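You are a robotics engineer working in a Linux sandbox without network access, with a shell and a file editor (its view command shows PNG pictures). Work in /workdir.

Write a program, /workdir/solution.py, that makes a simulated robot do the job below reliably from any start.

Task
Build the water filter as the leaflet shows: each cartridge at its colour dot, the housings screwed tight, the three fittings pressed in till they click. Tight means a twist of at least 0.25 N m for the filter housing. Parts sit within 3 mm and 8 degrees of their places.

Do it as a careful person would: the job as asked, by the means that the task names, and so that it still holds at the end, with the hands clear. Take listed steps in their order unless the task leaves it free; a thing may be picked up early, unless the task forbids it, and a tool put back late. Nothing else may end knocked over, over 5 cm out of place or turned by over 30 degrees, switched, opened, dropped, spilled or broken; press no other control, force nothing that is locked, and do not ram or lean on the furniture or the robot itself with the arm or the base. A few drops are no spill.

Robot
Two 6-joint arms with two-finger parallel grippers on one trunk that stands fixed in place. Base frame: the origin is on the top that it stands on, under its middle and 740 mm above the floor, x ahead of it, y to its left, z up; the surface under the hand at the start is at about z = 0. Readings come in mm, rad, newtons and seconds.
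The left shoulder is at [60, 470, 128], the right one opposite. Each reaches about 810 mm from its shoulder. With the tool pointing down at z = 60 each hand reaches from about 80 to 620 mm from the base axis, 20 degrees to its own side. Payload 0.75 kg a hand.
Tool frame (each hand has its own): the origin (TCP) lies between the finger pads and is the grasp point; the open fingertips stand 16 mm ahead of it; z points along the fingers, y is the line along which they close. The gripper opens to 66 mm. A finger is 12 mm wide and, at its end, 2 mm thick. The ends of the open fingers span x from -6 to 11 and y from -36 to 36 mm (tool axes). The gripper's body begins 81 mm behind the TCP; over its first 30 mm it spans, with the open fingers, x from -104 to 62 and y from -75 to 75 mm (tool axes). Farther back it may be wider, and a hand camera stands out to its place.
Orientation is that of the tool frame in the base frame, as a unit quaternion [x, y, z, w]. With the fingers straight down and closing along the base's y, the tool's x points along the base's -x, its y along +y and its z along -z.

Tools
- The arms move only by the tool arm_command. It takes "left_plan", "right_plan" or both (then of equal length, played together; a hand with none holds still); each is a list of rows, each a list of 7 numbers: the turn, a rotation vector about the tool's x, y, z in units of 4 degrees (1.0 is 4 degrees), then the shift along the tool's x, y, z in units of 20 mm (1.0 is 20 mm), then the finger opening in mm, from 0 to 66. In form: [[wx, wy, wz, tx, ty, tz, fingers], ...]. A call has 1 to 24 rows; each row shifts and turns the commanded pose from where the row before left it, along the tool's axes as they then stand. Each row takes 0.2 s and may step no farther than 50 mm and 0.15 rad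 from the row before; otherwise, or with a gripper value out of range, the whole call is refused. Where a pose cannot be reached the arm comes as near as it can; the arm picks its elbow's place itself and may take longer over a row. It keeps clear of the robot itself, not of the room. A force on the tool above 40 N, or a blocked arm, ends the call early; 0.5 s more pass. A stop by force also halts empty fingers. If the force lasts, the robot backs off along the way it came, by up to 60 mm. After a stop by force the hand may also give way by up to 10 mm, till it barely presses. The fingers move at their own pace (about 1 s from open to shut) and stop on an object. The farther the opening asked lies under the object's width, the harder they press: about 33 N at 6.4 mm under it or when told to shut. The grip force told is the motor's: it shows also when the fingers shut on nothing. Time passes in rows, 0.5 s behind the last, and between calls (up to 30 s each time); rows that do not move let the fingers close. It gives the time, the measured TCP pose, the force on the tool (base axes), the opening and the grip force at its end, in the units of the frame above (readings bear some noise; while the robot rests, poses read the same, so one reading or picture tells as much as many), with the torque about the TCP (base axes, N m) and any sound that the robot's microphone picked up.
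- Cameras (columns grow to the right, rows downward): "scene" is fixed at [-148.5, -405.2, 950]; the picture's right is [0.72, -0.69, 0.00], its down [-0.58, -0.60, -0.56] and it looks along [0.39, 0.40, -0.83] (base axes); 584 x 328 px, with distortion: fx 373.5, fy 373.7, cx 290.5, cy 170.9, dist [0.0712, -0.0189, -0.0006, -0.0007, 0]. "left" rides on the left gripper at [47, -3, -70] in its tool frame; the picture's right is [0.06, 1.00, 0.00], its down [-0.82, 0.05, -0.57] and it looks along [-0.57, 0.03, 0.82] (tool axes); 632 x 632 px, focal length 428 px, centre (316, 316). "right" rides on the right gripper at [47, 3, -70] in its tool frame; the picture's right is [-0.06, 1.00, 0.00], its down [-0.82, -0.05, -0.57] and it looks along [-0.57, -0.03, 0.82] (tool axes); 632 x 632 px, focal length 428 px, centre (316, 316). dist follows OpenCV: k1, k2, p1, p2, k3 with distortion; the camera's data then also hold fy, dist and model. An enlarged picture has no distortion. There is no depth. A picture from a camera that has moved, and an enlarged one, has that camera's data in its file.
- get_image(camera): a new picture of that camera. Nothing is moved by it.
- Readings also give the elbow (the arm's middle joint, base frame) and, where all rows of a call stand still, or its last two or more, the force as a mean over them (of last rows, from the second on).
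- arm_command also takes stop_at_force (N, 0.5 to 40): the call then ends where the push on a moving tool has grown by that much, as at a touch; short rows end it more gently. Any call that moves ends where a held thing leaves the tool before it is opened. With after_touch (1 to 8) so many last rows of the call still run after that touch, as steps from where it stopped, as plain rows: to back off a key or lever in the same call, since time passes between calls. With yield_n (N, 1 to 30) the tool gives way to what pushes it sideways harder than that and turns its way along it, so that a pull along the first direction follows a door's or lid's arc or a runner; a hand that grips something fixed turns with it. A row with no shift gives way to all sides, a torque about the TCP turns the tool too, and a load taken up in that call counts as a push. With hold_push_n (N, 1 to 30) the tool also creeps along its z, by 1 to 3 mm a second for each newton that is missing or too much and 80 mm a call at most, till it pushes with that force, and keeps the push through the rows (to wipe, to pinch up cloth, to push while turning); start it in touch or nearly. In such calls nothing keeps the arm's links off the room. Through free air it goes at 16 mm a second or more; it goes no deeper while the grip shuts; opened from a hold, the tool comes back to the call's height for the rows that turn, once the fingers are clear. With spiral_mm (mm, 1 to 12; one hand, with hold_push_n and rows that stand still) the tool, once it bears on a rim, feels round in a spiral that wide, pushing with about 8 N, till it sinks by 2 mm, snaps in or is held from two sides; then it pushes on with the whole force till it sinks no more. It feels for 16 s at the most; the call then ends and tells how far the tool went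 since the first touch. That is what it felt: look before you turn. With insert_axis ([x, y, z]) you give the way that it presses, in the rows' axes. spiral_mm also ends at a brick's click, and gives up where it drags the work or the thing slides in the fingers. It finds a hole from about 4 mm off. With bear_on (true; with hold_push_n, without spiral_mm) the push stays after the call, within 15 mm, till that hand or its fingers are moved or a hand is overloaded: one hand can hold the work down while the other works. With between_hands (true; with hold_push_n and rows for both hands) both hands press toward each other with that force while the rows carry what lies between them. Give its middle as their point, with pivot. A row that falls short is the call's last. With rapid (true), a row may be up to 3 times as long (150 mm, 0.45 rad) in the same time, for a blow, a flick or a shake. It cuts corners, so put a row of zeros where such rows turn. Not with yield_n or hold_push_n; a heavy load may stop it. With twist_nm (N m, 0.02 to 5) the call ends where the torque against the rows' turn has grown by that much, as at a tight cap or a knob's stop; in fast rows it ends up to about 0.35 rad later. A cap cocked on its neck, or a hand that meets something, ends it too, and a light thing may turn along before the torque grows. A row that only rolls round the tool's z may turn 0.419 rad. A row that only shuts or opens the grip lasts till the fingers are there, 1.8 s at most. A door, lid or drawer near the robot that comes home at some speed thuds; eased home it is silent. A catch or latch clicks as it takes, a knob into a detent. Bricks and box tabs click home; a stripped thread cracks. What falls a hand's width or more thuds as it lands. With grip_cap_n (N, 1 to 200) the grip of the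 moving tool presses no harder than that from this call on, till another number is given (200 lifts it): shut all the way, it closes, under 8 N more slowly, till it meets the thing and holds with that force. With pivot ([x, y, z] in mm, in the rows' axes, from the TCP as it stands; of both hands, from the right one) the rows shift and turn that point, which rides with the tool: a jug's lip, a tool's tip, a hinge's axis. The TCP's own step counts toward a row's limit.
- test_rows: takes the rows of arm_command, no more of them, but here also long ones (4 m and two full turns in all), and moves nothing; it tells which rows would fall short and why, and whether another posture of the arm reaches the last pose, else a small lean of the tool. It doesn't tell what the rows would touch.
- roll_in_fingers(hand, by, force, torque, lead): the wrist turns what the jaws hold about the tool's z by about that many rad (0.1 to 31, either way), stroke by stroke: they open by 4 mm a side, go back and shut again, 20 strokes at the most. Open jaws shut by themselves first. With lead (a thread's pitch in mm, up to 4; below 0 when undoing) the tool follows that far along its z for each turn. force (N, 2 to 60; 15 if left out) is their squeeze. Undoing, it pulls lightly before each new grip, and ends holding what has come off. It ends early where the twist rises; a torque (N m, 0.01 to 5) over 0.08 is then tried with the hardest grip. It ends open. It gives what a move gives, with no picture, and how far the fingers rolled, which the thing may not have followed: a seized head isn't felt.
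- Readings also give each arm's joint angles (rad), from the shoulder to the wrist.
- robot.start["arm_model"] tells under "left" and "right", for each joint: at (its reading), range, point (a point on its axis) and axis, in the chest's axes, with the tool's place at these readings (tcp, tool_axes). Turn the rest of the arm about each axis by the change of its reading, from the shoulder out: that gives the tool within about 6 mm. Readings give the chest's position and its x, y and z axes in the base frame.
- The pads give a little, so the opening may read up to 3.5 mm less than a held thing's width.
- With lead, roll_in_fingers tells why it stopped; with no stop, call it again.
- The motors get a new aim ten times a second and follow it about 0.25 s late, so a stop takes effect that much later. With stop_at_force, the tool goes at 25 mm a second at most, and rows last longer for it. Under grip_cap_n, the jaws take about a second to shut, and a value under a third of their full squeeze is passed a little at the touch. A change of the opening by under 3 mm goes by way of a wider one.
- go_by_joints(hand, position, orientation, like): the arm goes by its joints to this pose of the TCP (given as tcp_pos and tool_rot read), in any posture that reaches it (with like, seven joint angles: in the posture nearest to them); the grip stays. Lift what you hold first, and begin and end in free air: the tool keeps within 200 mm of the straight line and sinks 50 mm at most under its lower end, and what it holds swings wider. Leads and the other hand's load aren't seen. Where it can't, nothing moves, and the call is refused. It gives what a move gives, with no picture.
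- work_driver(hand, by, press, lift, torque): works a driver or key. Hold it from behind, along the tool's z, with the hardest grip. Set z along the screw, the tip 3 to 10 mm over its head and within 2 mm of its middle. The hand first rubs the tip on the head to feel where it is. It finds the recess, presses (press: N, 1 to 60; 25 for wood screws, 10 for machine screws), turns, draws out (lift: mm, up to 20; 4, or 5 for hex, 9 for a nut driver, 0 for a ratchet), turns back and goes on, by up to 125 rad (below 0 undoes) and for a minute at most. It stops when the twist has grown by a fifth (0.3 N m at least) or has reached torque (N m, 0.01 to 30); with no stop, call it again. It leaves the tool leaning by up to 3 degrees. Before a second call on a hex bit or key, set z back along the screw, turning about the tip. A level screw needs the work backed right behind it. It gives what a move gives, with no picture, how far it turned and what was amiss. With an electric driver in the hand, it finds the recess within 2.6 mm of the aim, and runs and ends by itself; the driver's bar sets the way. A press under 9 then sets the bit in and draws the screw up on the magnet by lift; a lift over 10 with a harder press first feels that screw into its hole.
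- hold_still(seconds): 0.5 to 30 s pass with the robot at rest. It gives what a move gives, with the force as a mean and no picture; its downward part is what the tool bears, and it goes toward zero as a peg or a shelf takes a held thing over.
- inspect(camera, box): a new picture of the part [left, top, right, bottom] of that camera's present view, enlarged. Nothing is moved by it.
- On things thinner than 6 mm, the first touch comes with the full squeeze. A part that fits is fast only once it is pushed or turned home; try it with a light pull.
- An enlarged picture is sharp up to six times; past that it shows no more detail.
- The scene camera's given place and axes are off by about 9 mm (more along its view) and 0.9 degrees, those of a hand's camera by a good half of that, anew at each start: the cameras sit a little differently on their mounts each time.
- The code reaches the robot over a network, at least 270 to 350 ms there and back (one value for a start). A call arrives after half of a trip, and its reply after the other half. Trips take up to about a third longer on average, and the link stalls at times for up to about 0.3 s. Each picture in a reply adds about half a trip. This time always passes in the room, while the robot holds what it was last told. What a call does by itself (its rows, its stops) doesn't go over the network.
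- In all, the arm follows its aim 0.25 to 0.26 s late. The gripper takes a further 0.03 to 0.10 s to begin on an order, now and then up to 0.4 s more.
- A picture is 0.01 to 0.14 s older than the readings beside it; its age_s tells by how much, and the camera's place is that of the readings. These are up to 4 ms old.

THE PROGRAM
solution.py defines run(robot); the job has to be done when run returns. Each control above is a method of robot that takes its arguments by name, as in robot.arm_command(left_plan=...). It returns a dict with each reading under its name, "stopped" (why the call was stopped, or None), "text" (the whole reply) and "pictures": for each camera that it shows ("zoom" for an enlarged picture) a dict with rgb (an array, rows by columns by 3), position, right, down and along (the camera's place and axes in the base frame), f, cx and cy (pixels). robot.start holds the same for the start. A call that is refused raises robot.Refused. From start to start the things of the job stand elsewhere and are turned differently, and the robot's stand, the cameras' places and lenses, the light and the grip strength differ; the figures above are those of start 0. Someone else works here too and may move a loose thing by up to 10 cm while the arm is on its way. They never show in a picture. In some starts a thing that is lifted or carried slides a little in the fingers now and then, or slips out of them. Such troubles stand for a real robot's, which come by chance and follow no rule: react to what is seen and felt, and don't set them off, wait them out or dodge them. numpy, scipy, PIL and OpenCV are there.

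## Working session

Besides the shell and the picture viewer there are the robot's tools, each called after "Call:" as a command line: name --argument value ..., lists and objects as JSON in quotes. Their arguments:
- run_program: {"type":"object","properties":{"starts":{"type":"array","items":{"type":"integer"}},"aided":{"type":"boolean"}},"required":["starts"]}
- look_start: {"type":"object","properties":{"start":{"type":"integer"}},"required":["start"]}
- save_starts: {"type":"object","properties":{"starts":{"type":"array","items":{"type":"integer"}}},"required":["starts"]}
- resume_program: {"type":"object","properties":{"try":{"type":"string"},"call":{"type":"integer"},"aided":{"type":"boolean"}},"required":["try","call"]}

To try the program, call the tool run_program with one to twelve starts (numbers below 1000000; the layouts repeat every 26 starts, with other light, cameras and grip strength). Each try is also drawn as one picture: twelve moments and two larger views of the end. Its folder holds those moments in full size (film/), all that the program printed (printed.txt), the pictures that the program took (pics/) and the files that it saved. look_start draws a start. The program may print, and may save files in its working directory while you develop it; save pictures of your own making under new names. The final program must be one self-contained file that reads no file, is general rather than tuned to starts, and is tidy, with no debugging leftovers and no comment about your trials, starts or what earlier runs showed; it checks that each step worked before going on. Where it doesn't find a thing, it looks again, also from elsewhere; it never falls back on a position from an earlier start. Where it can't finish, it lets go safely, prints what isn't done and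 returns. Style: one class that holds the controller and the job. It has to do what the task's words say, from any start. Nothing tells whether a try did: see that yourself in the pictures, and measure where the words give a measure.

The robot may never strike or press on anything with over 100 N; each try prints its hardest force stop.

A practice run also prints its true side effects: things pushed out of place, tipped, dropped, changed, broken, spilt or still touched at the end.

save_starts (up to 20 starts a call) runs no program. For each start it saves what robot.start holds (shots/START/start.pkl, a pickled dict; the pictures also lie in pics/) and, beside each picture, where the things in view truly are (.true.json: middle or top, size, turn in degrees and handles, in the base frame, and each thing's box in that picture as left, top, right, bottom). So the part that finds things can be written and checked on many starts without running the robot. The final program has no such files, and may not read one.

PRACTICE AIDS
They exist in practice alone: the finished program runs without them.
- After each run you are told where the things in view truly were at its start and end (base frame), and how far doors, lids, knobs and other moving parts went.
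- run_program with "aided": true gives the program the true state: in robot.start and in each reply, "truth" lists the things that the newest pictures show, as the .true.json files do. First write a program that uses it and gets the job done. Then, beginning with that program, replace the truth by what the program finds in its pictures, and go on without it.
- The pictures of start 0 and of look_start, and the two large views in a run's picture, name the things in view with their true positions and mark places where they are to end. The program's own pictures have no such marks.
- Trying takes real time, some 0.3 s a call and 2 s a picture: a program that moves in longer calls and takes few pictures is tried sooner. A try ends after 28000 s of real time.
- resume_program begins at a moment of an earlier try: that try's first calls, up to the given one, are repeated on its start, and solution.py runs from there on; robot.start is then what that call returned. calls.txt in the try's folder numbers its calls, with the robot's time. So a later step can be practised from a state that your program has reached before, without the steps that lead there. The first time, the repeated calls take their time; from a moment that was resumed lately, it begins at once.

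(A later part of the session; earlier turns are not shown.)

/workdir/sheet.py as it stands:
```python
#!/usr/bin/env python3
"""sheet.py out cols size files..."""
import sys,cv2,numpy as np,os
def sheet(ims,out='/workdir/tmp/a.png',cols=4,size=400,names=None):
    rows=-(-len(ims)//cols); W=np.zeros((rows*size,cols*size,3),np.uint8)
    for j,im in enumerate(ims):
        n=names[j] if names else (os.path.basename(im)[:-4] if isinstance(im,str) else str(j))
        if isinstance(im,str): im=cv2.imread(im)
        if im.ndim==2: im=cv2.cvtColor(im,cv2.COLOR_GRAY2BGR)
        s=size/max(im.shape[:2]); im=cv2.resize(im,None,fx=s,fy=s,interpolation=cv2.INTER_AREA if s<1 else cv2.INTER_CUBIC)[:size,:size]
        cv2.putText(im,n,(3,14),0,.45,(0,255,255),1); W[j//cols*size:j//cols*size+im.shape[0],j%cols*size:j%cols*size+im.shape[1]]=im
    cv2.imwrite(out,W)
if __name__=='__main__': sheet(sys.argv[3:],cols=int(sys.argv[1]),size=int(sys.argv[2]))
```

View /workdir/tmp/b206.png

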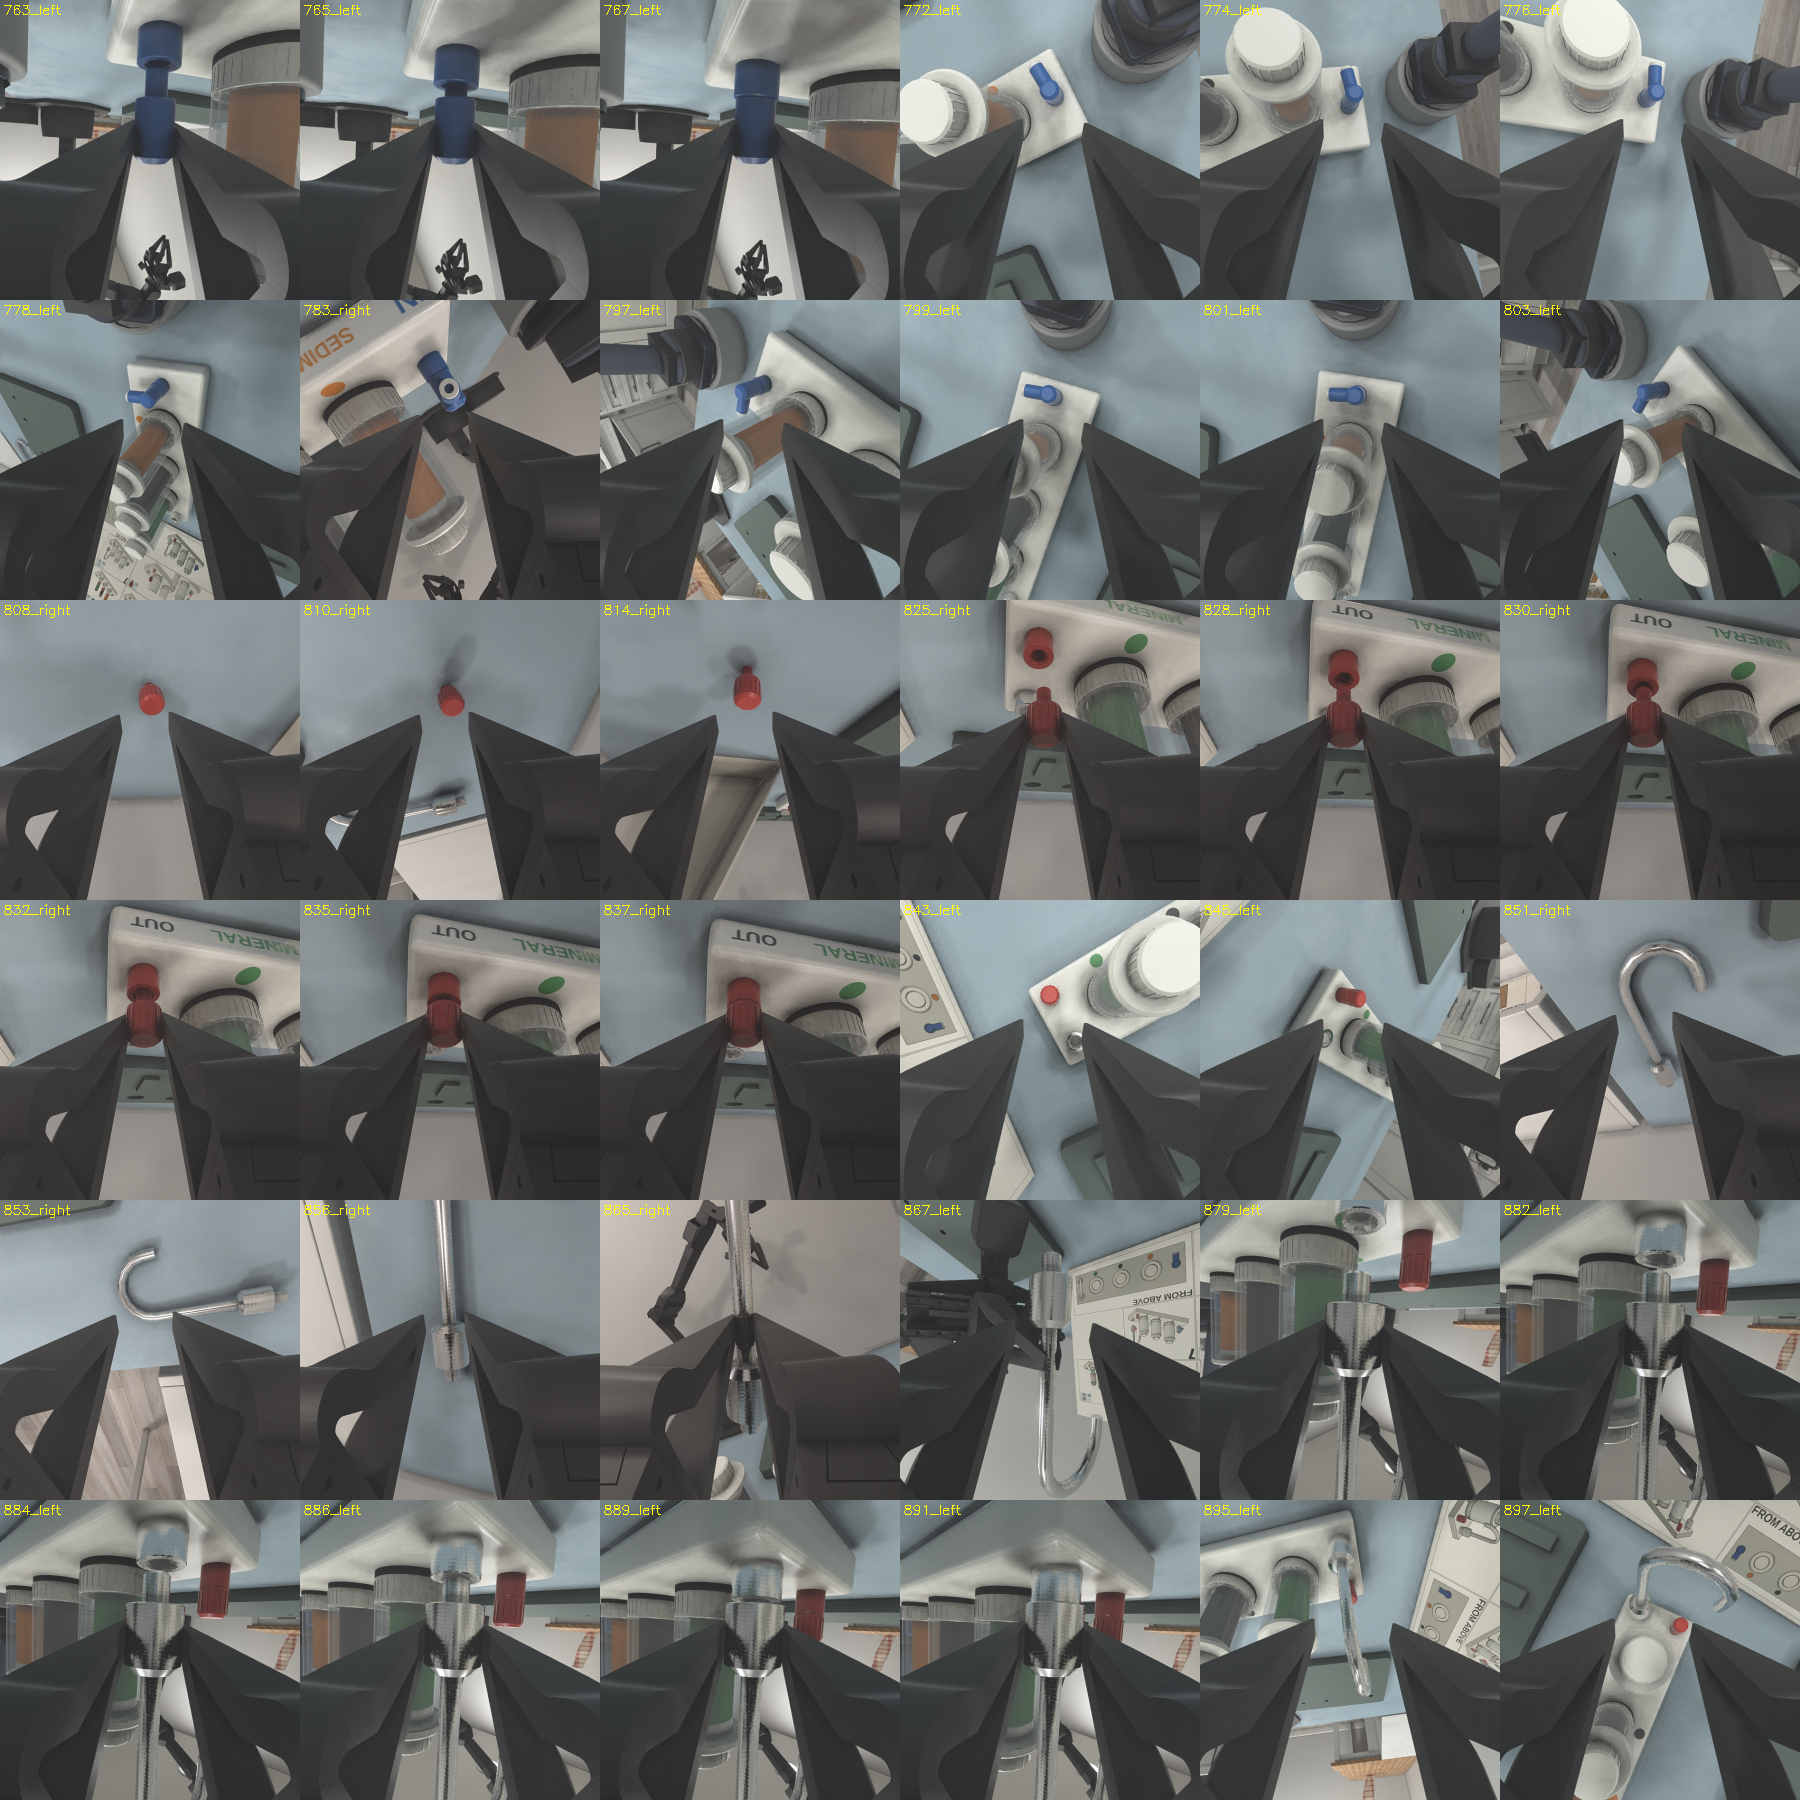

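View /workdir/tmp/a.png

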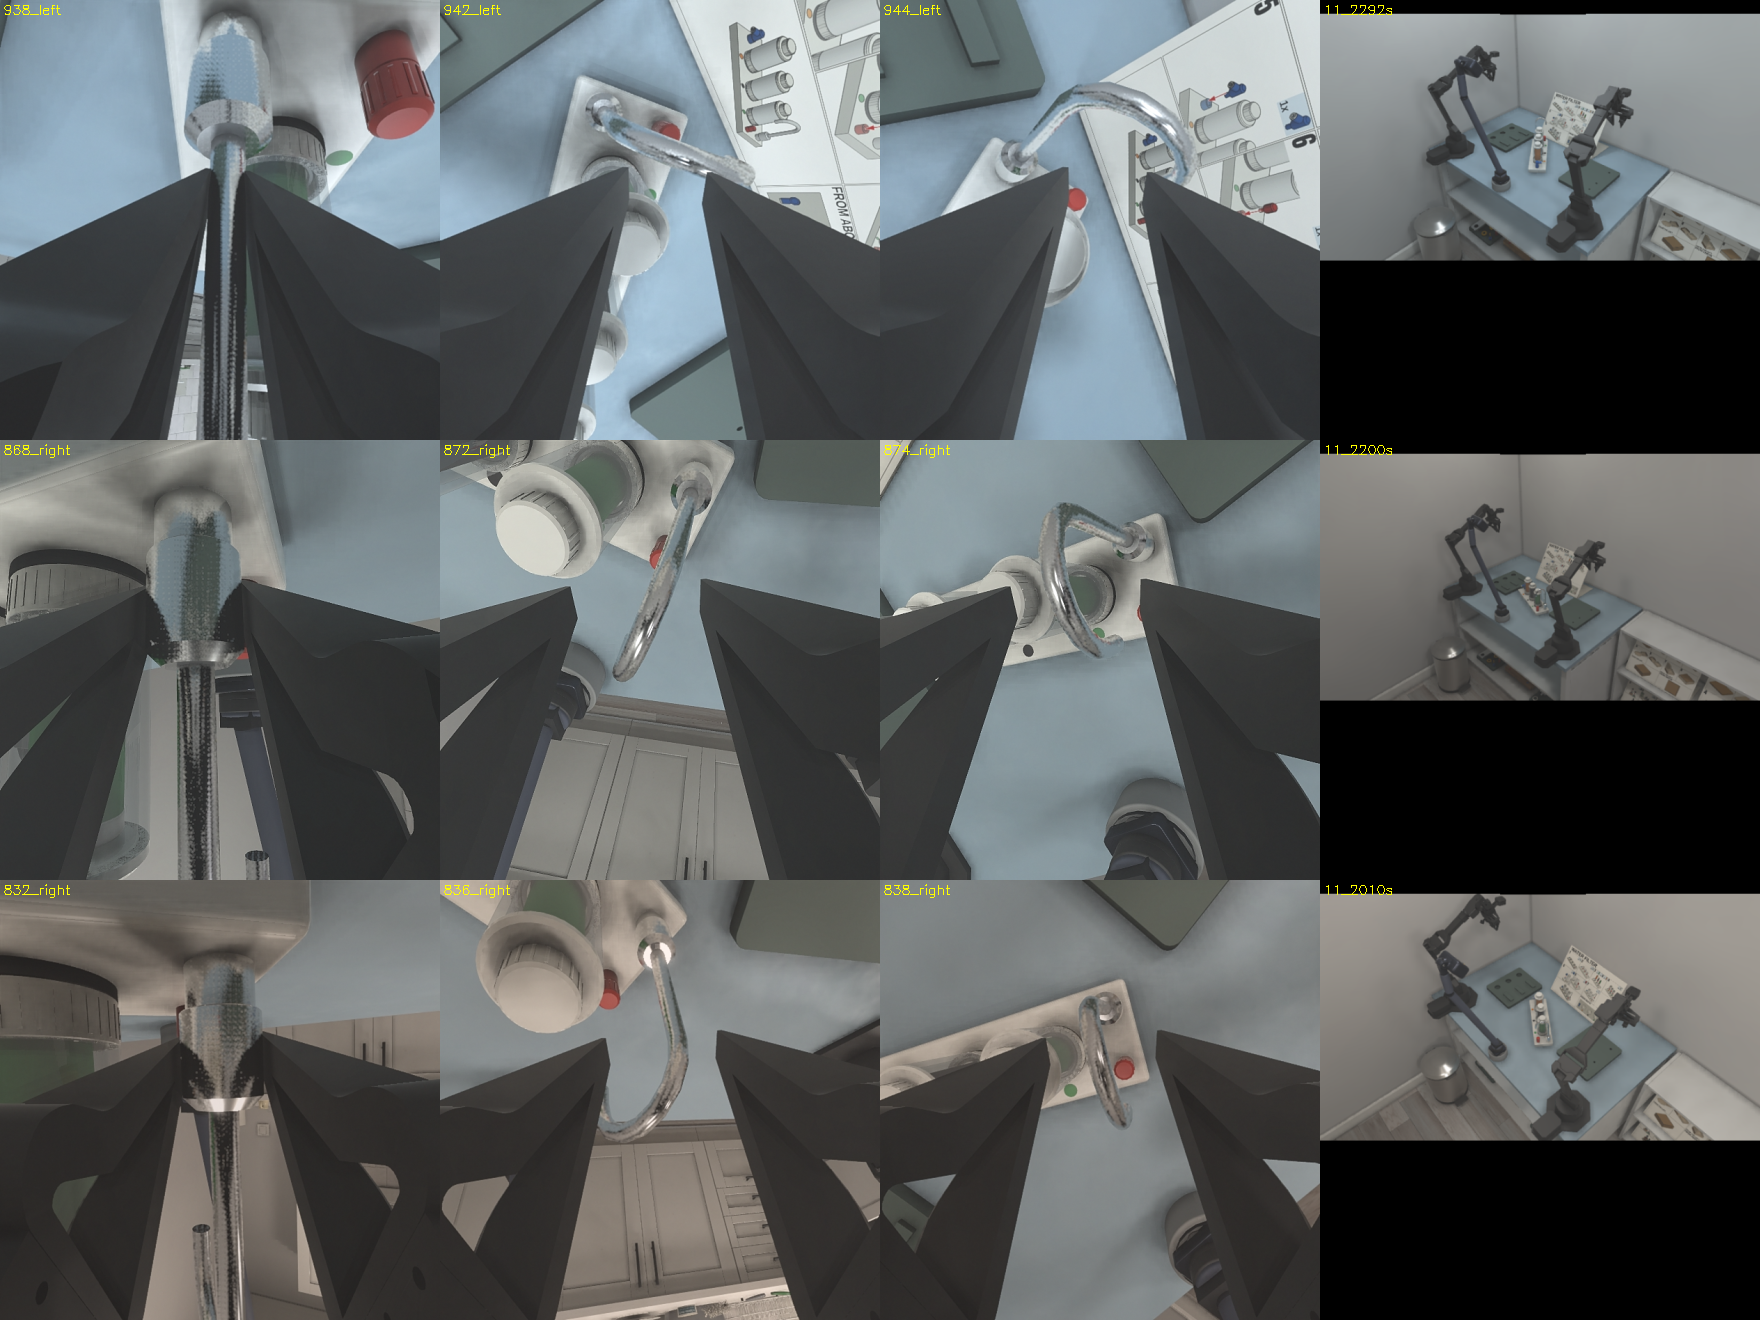

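```bash
cd /workdir; python sheet.py 7 260 $(ls runs/043_start203/pics/*.png | tail -35 | head -14) $(ls runs/043_start201/pics/*.png | tail -26 | head -14) $(ls runs/043_start198/pics/*.png | tail -50 | head -21)
```

```text
(no output)
```

View /workdir/tmp/a.png

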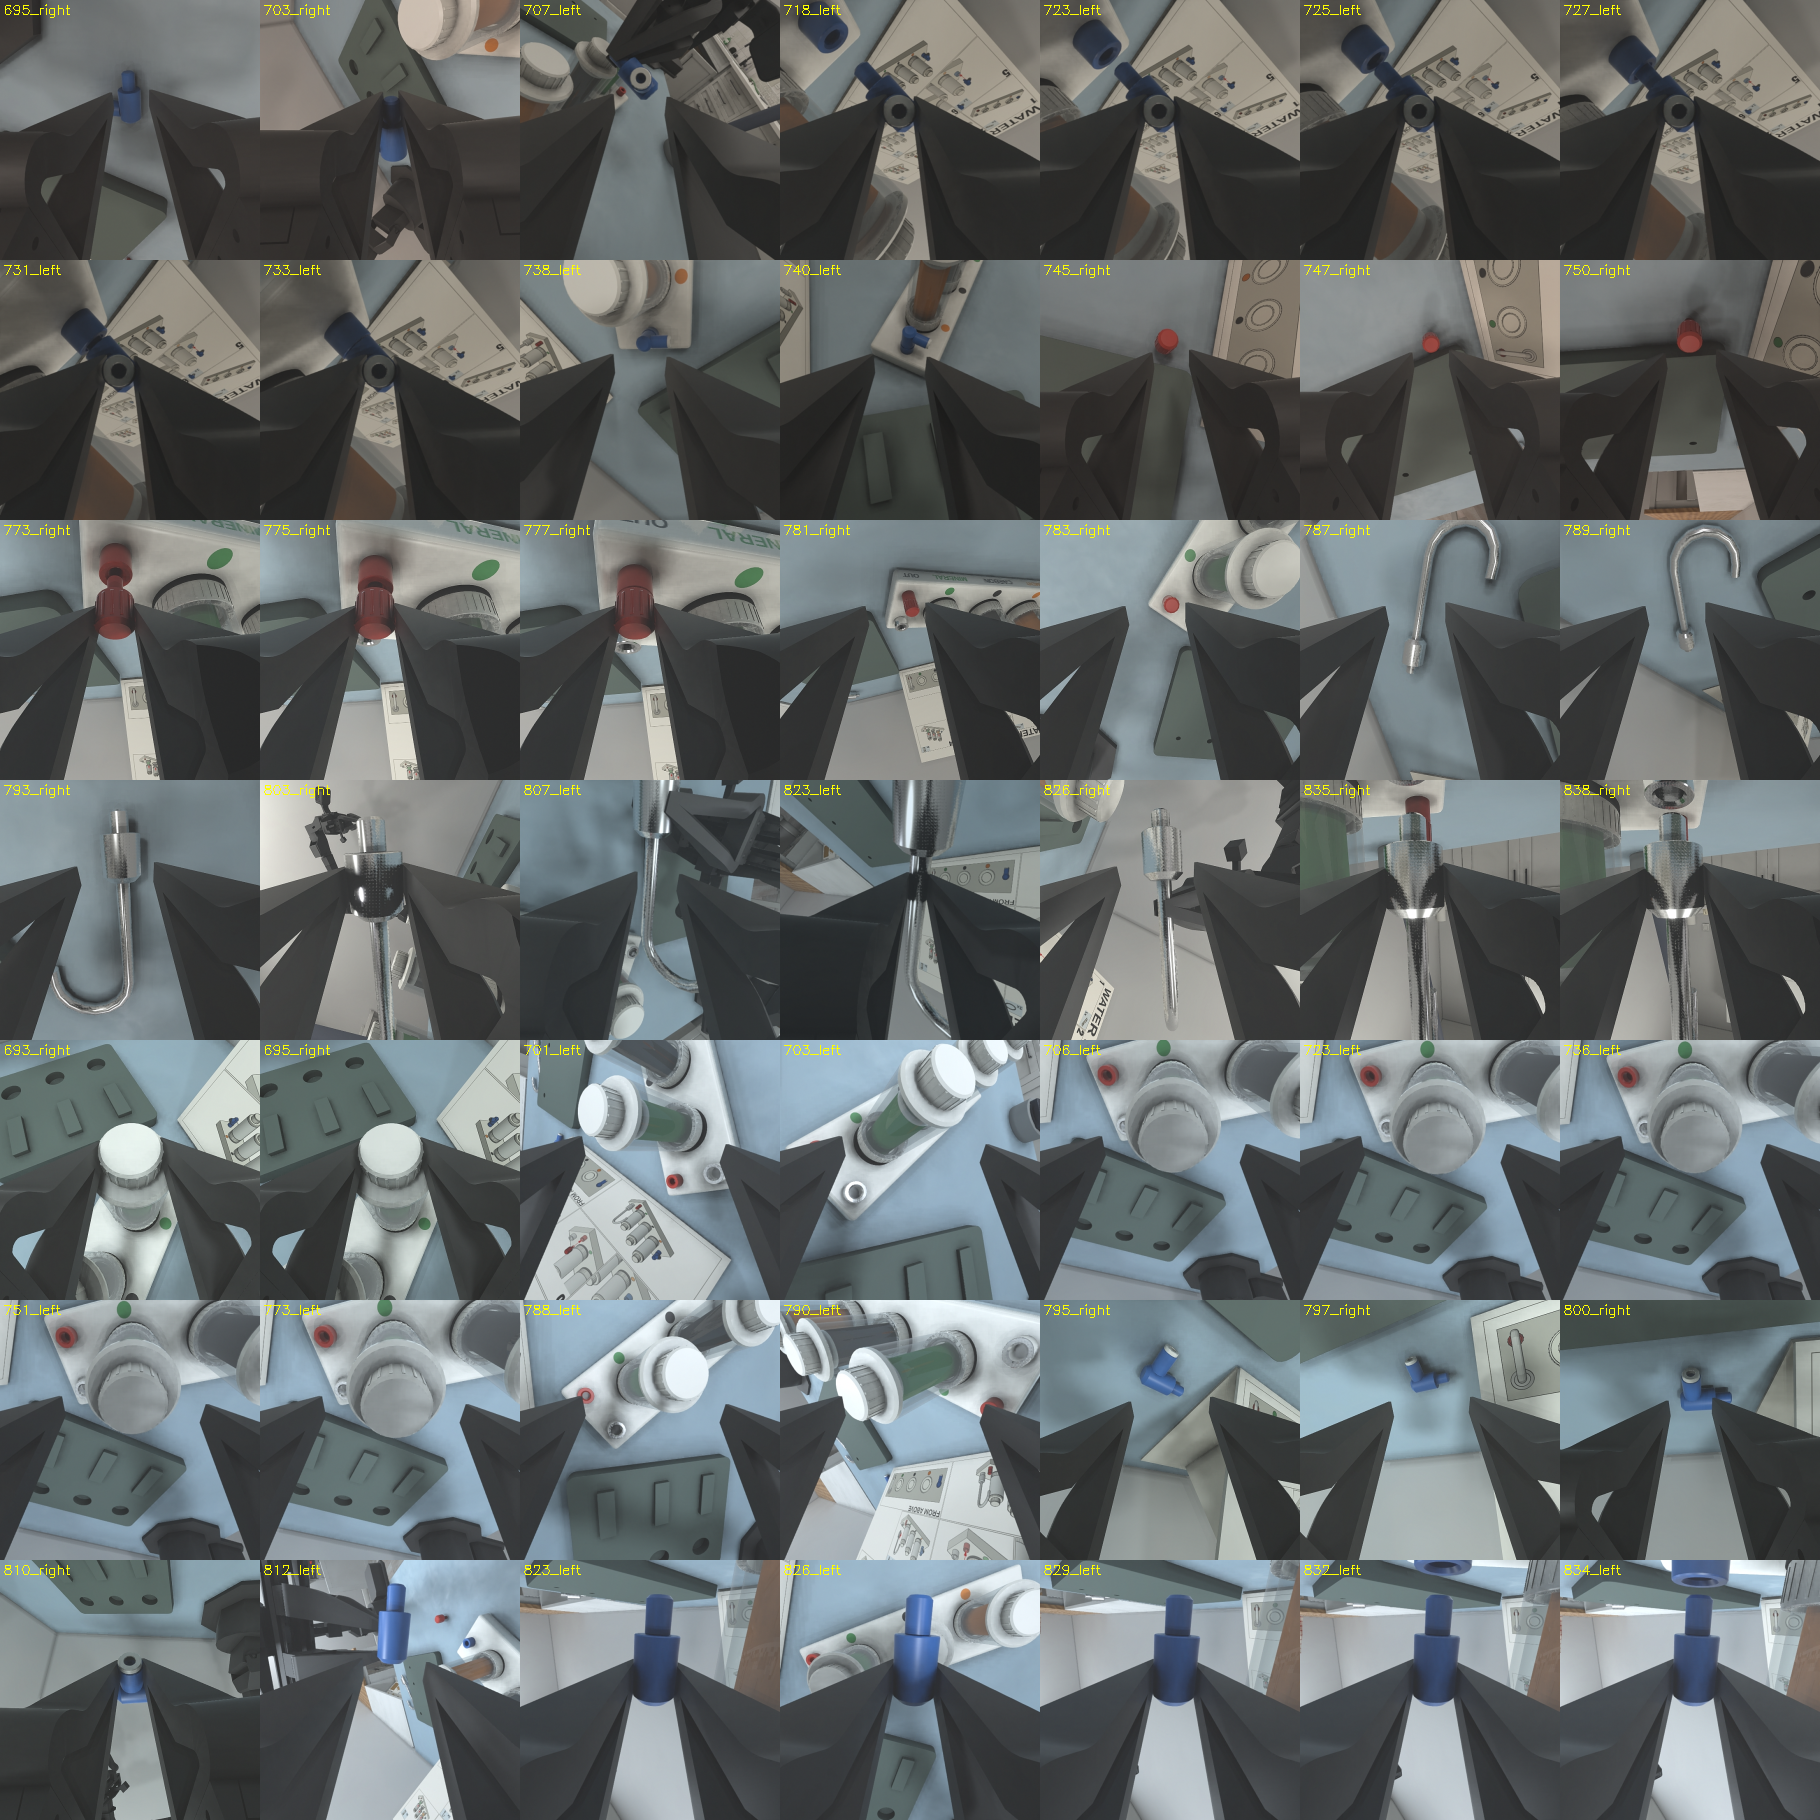

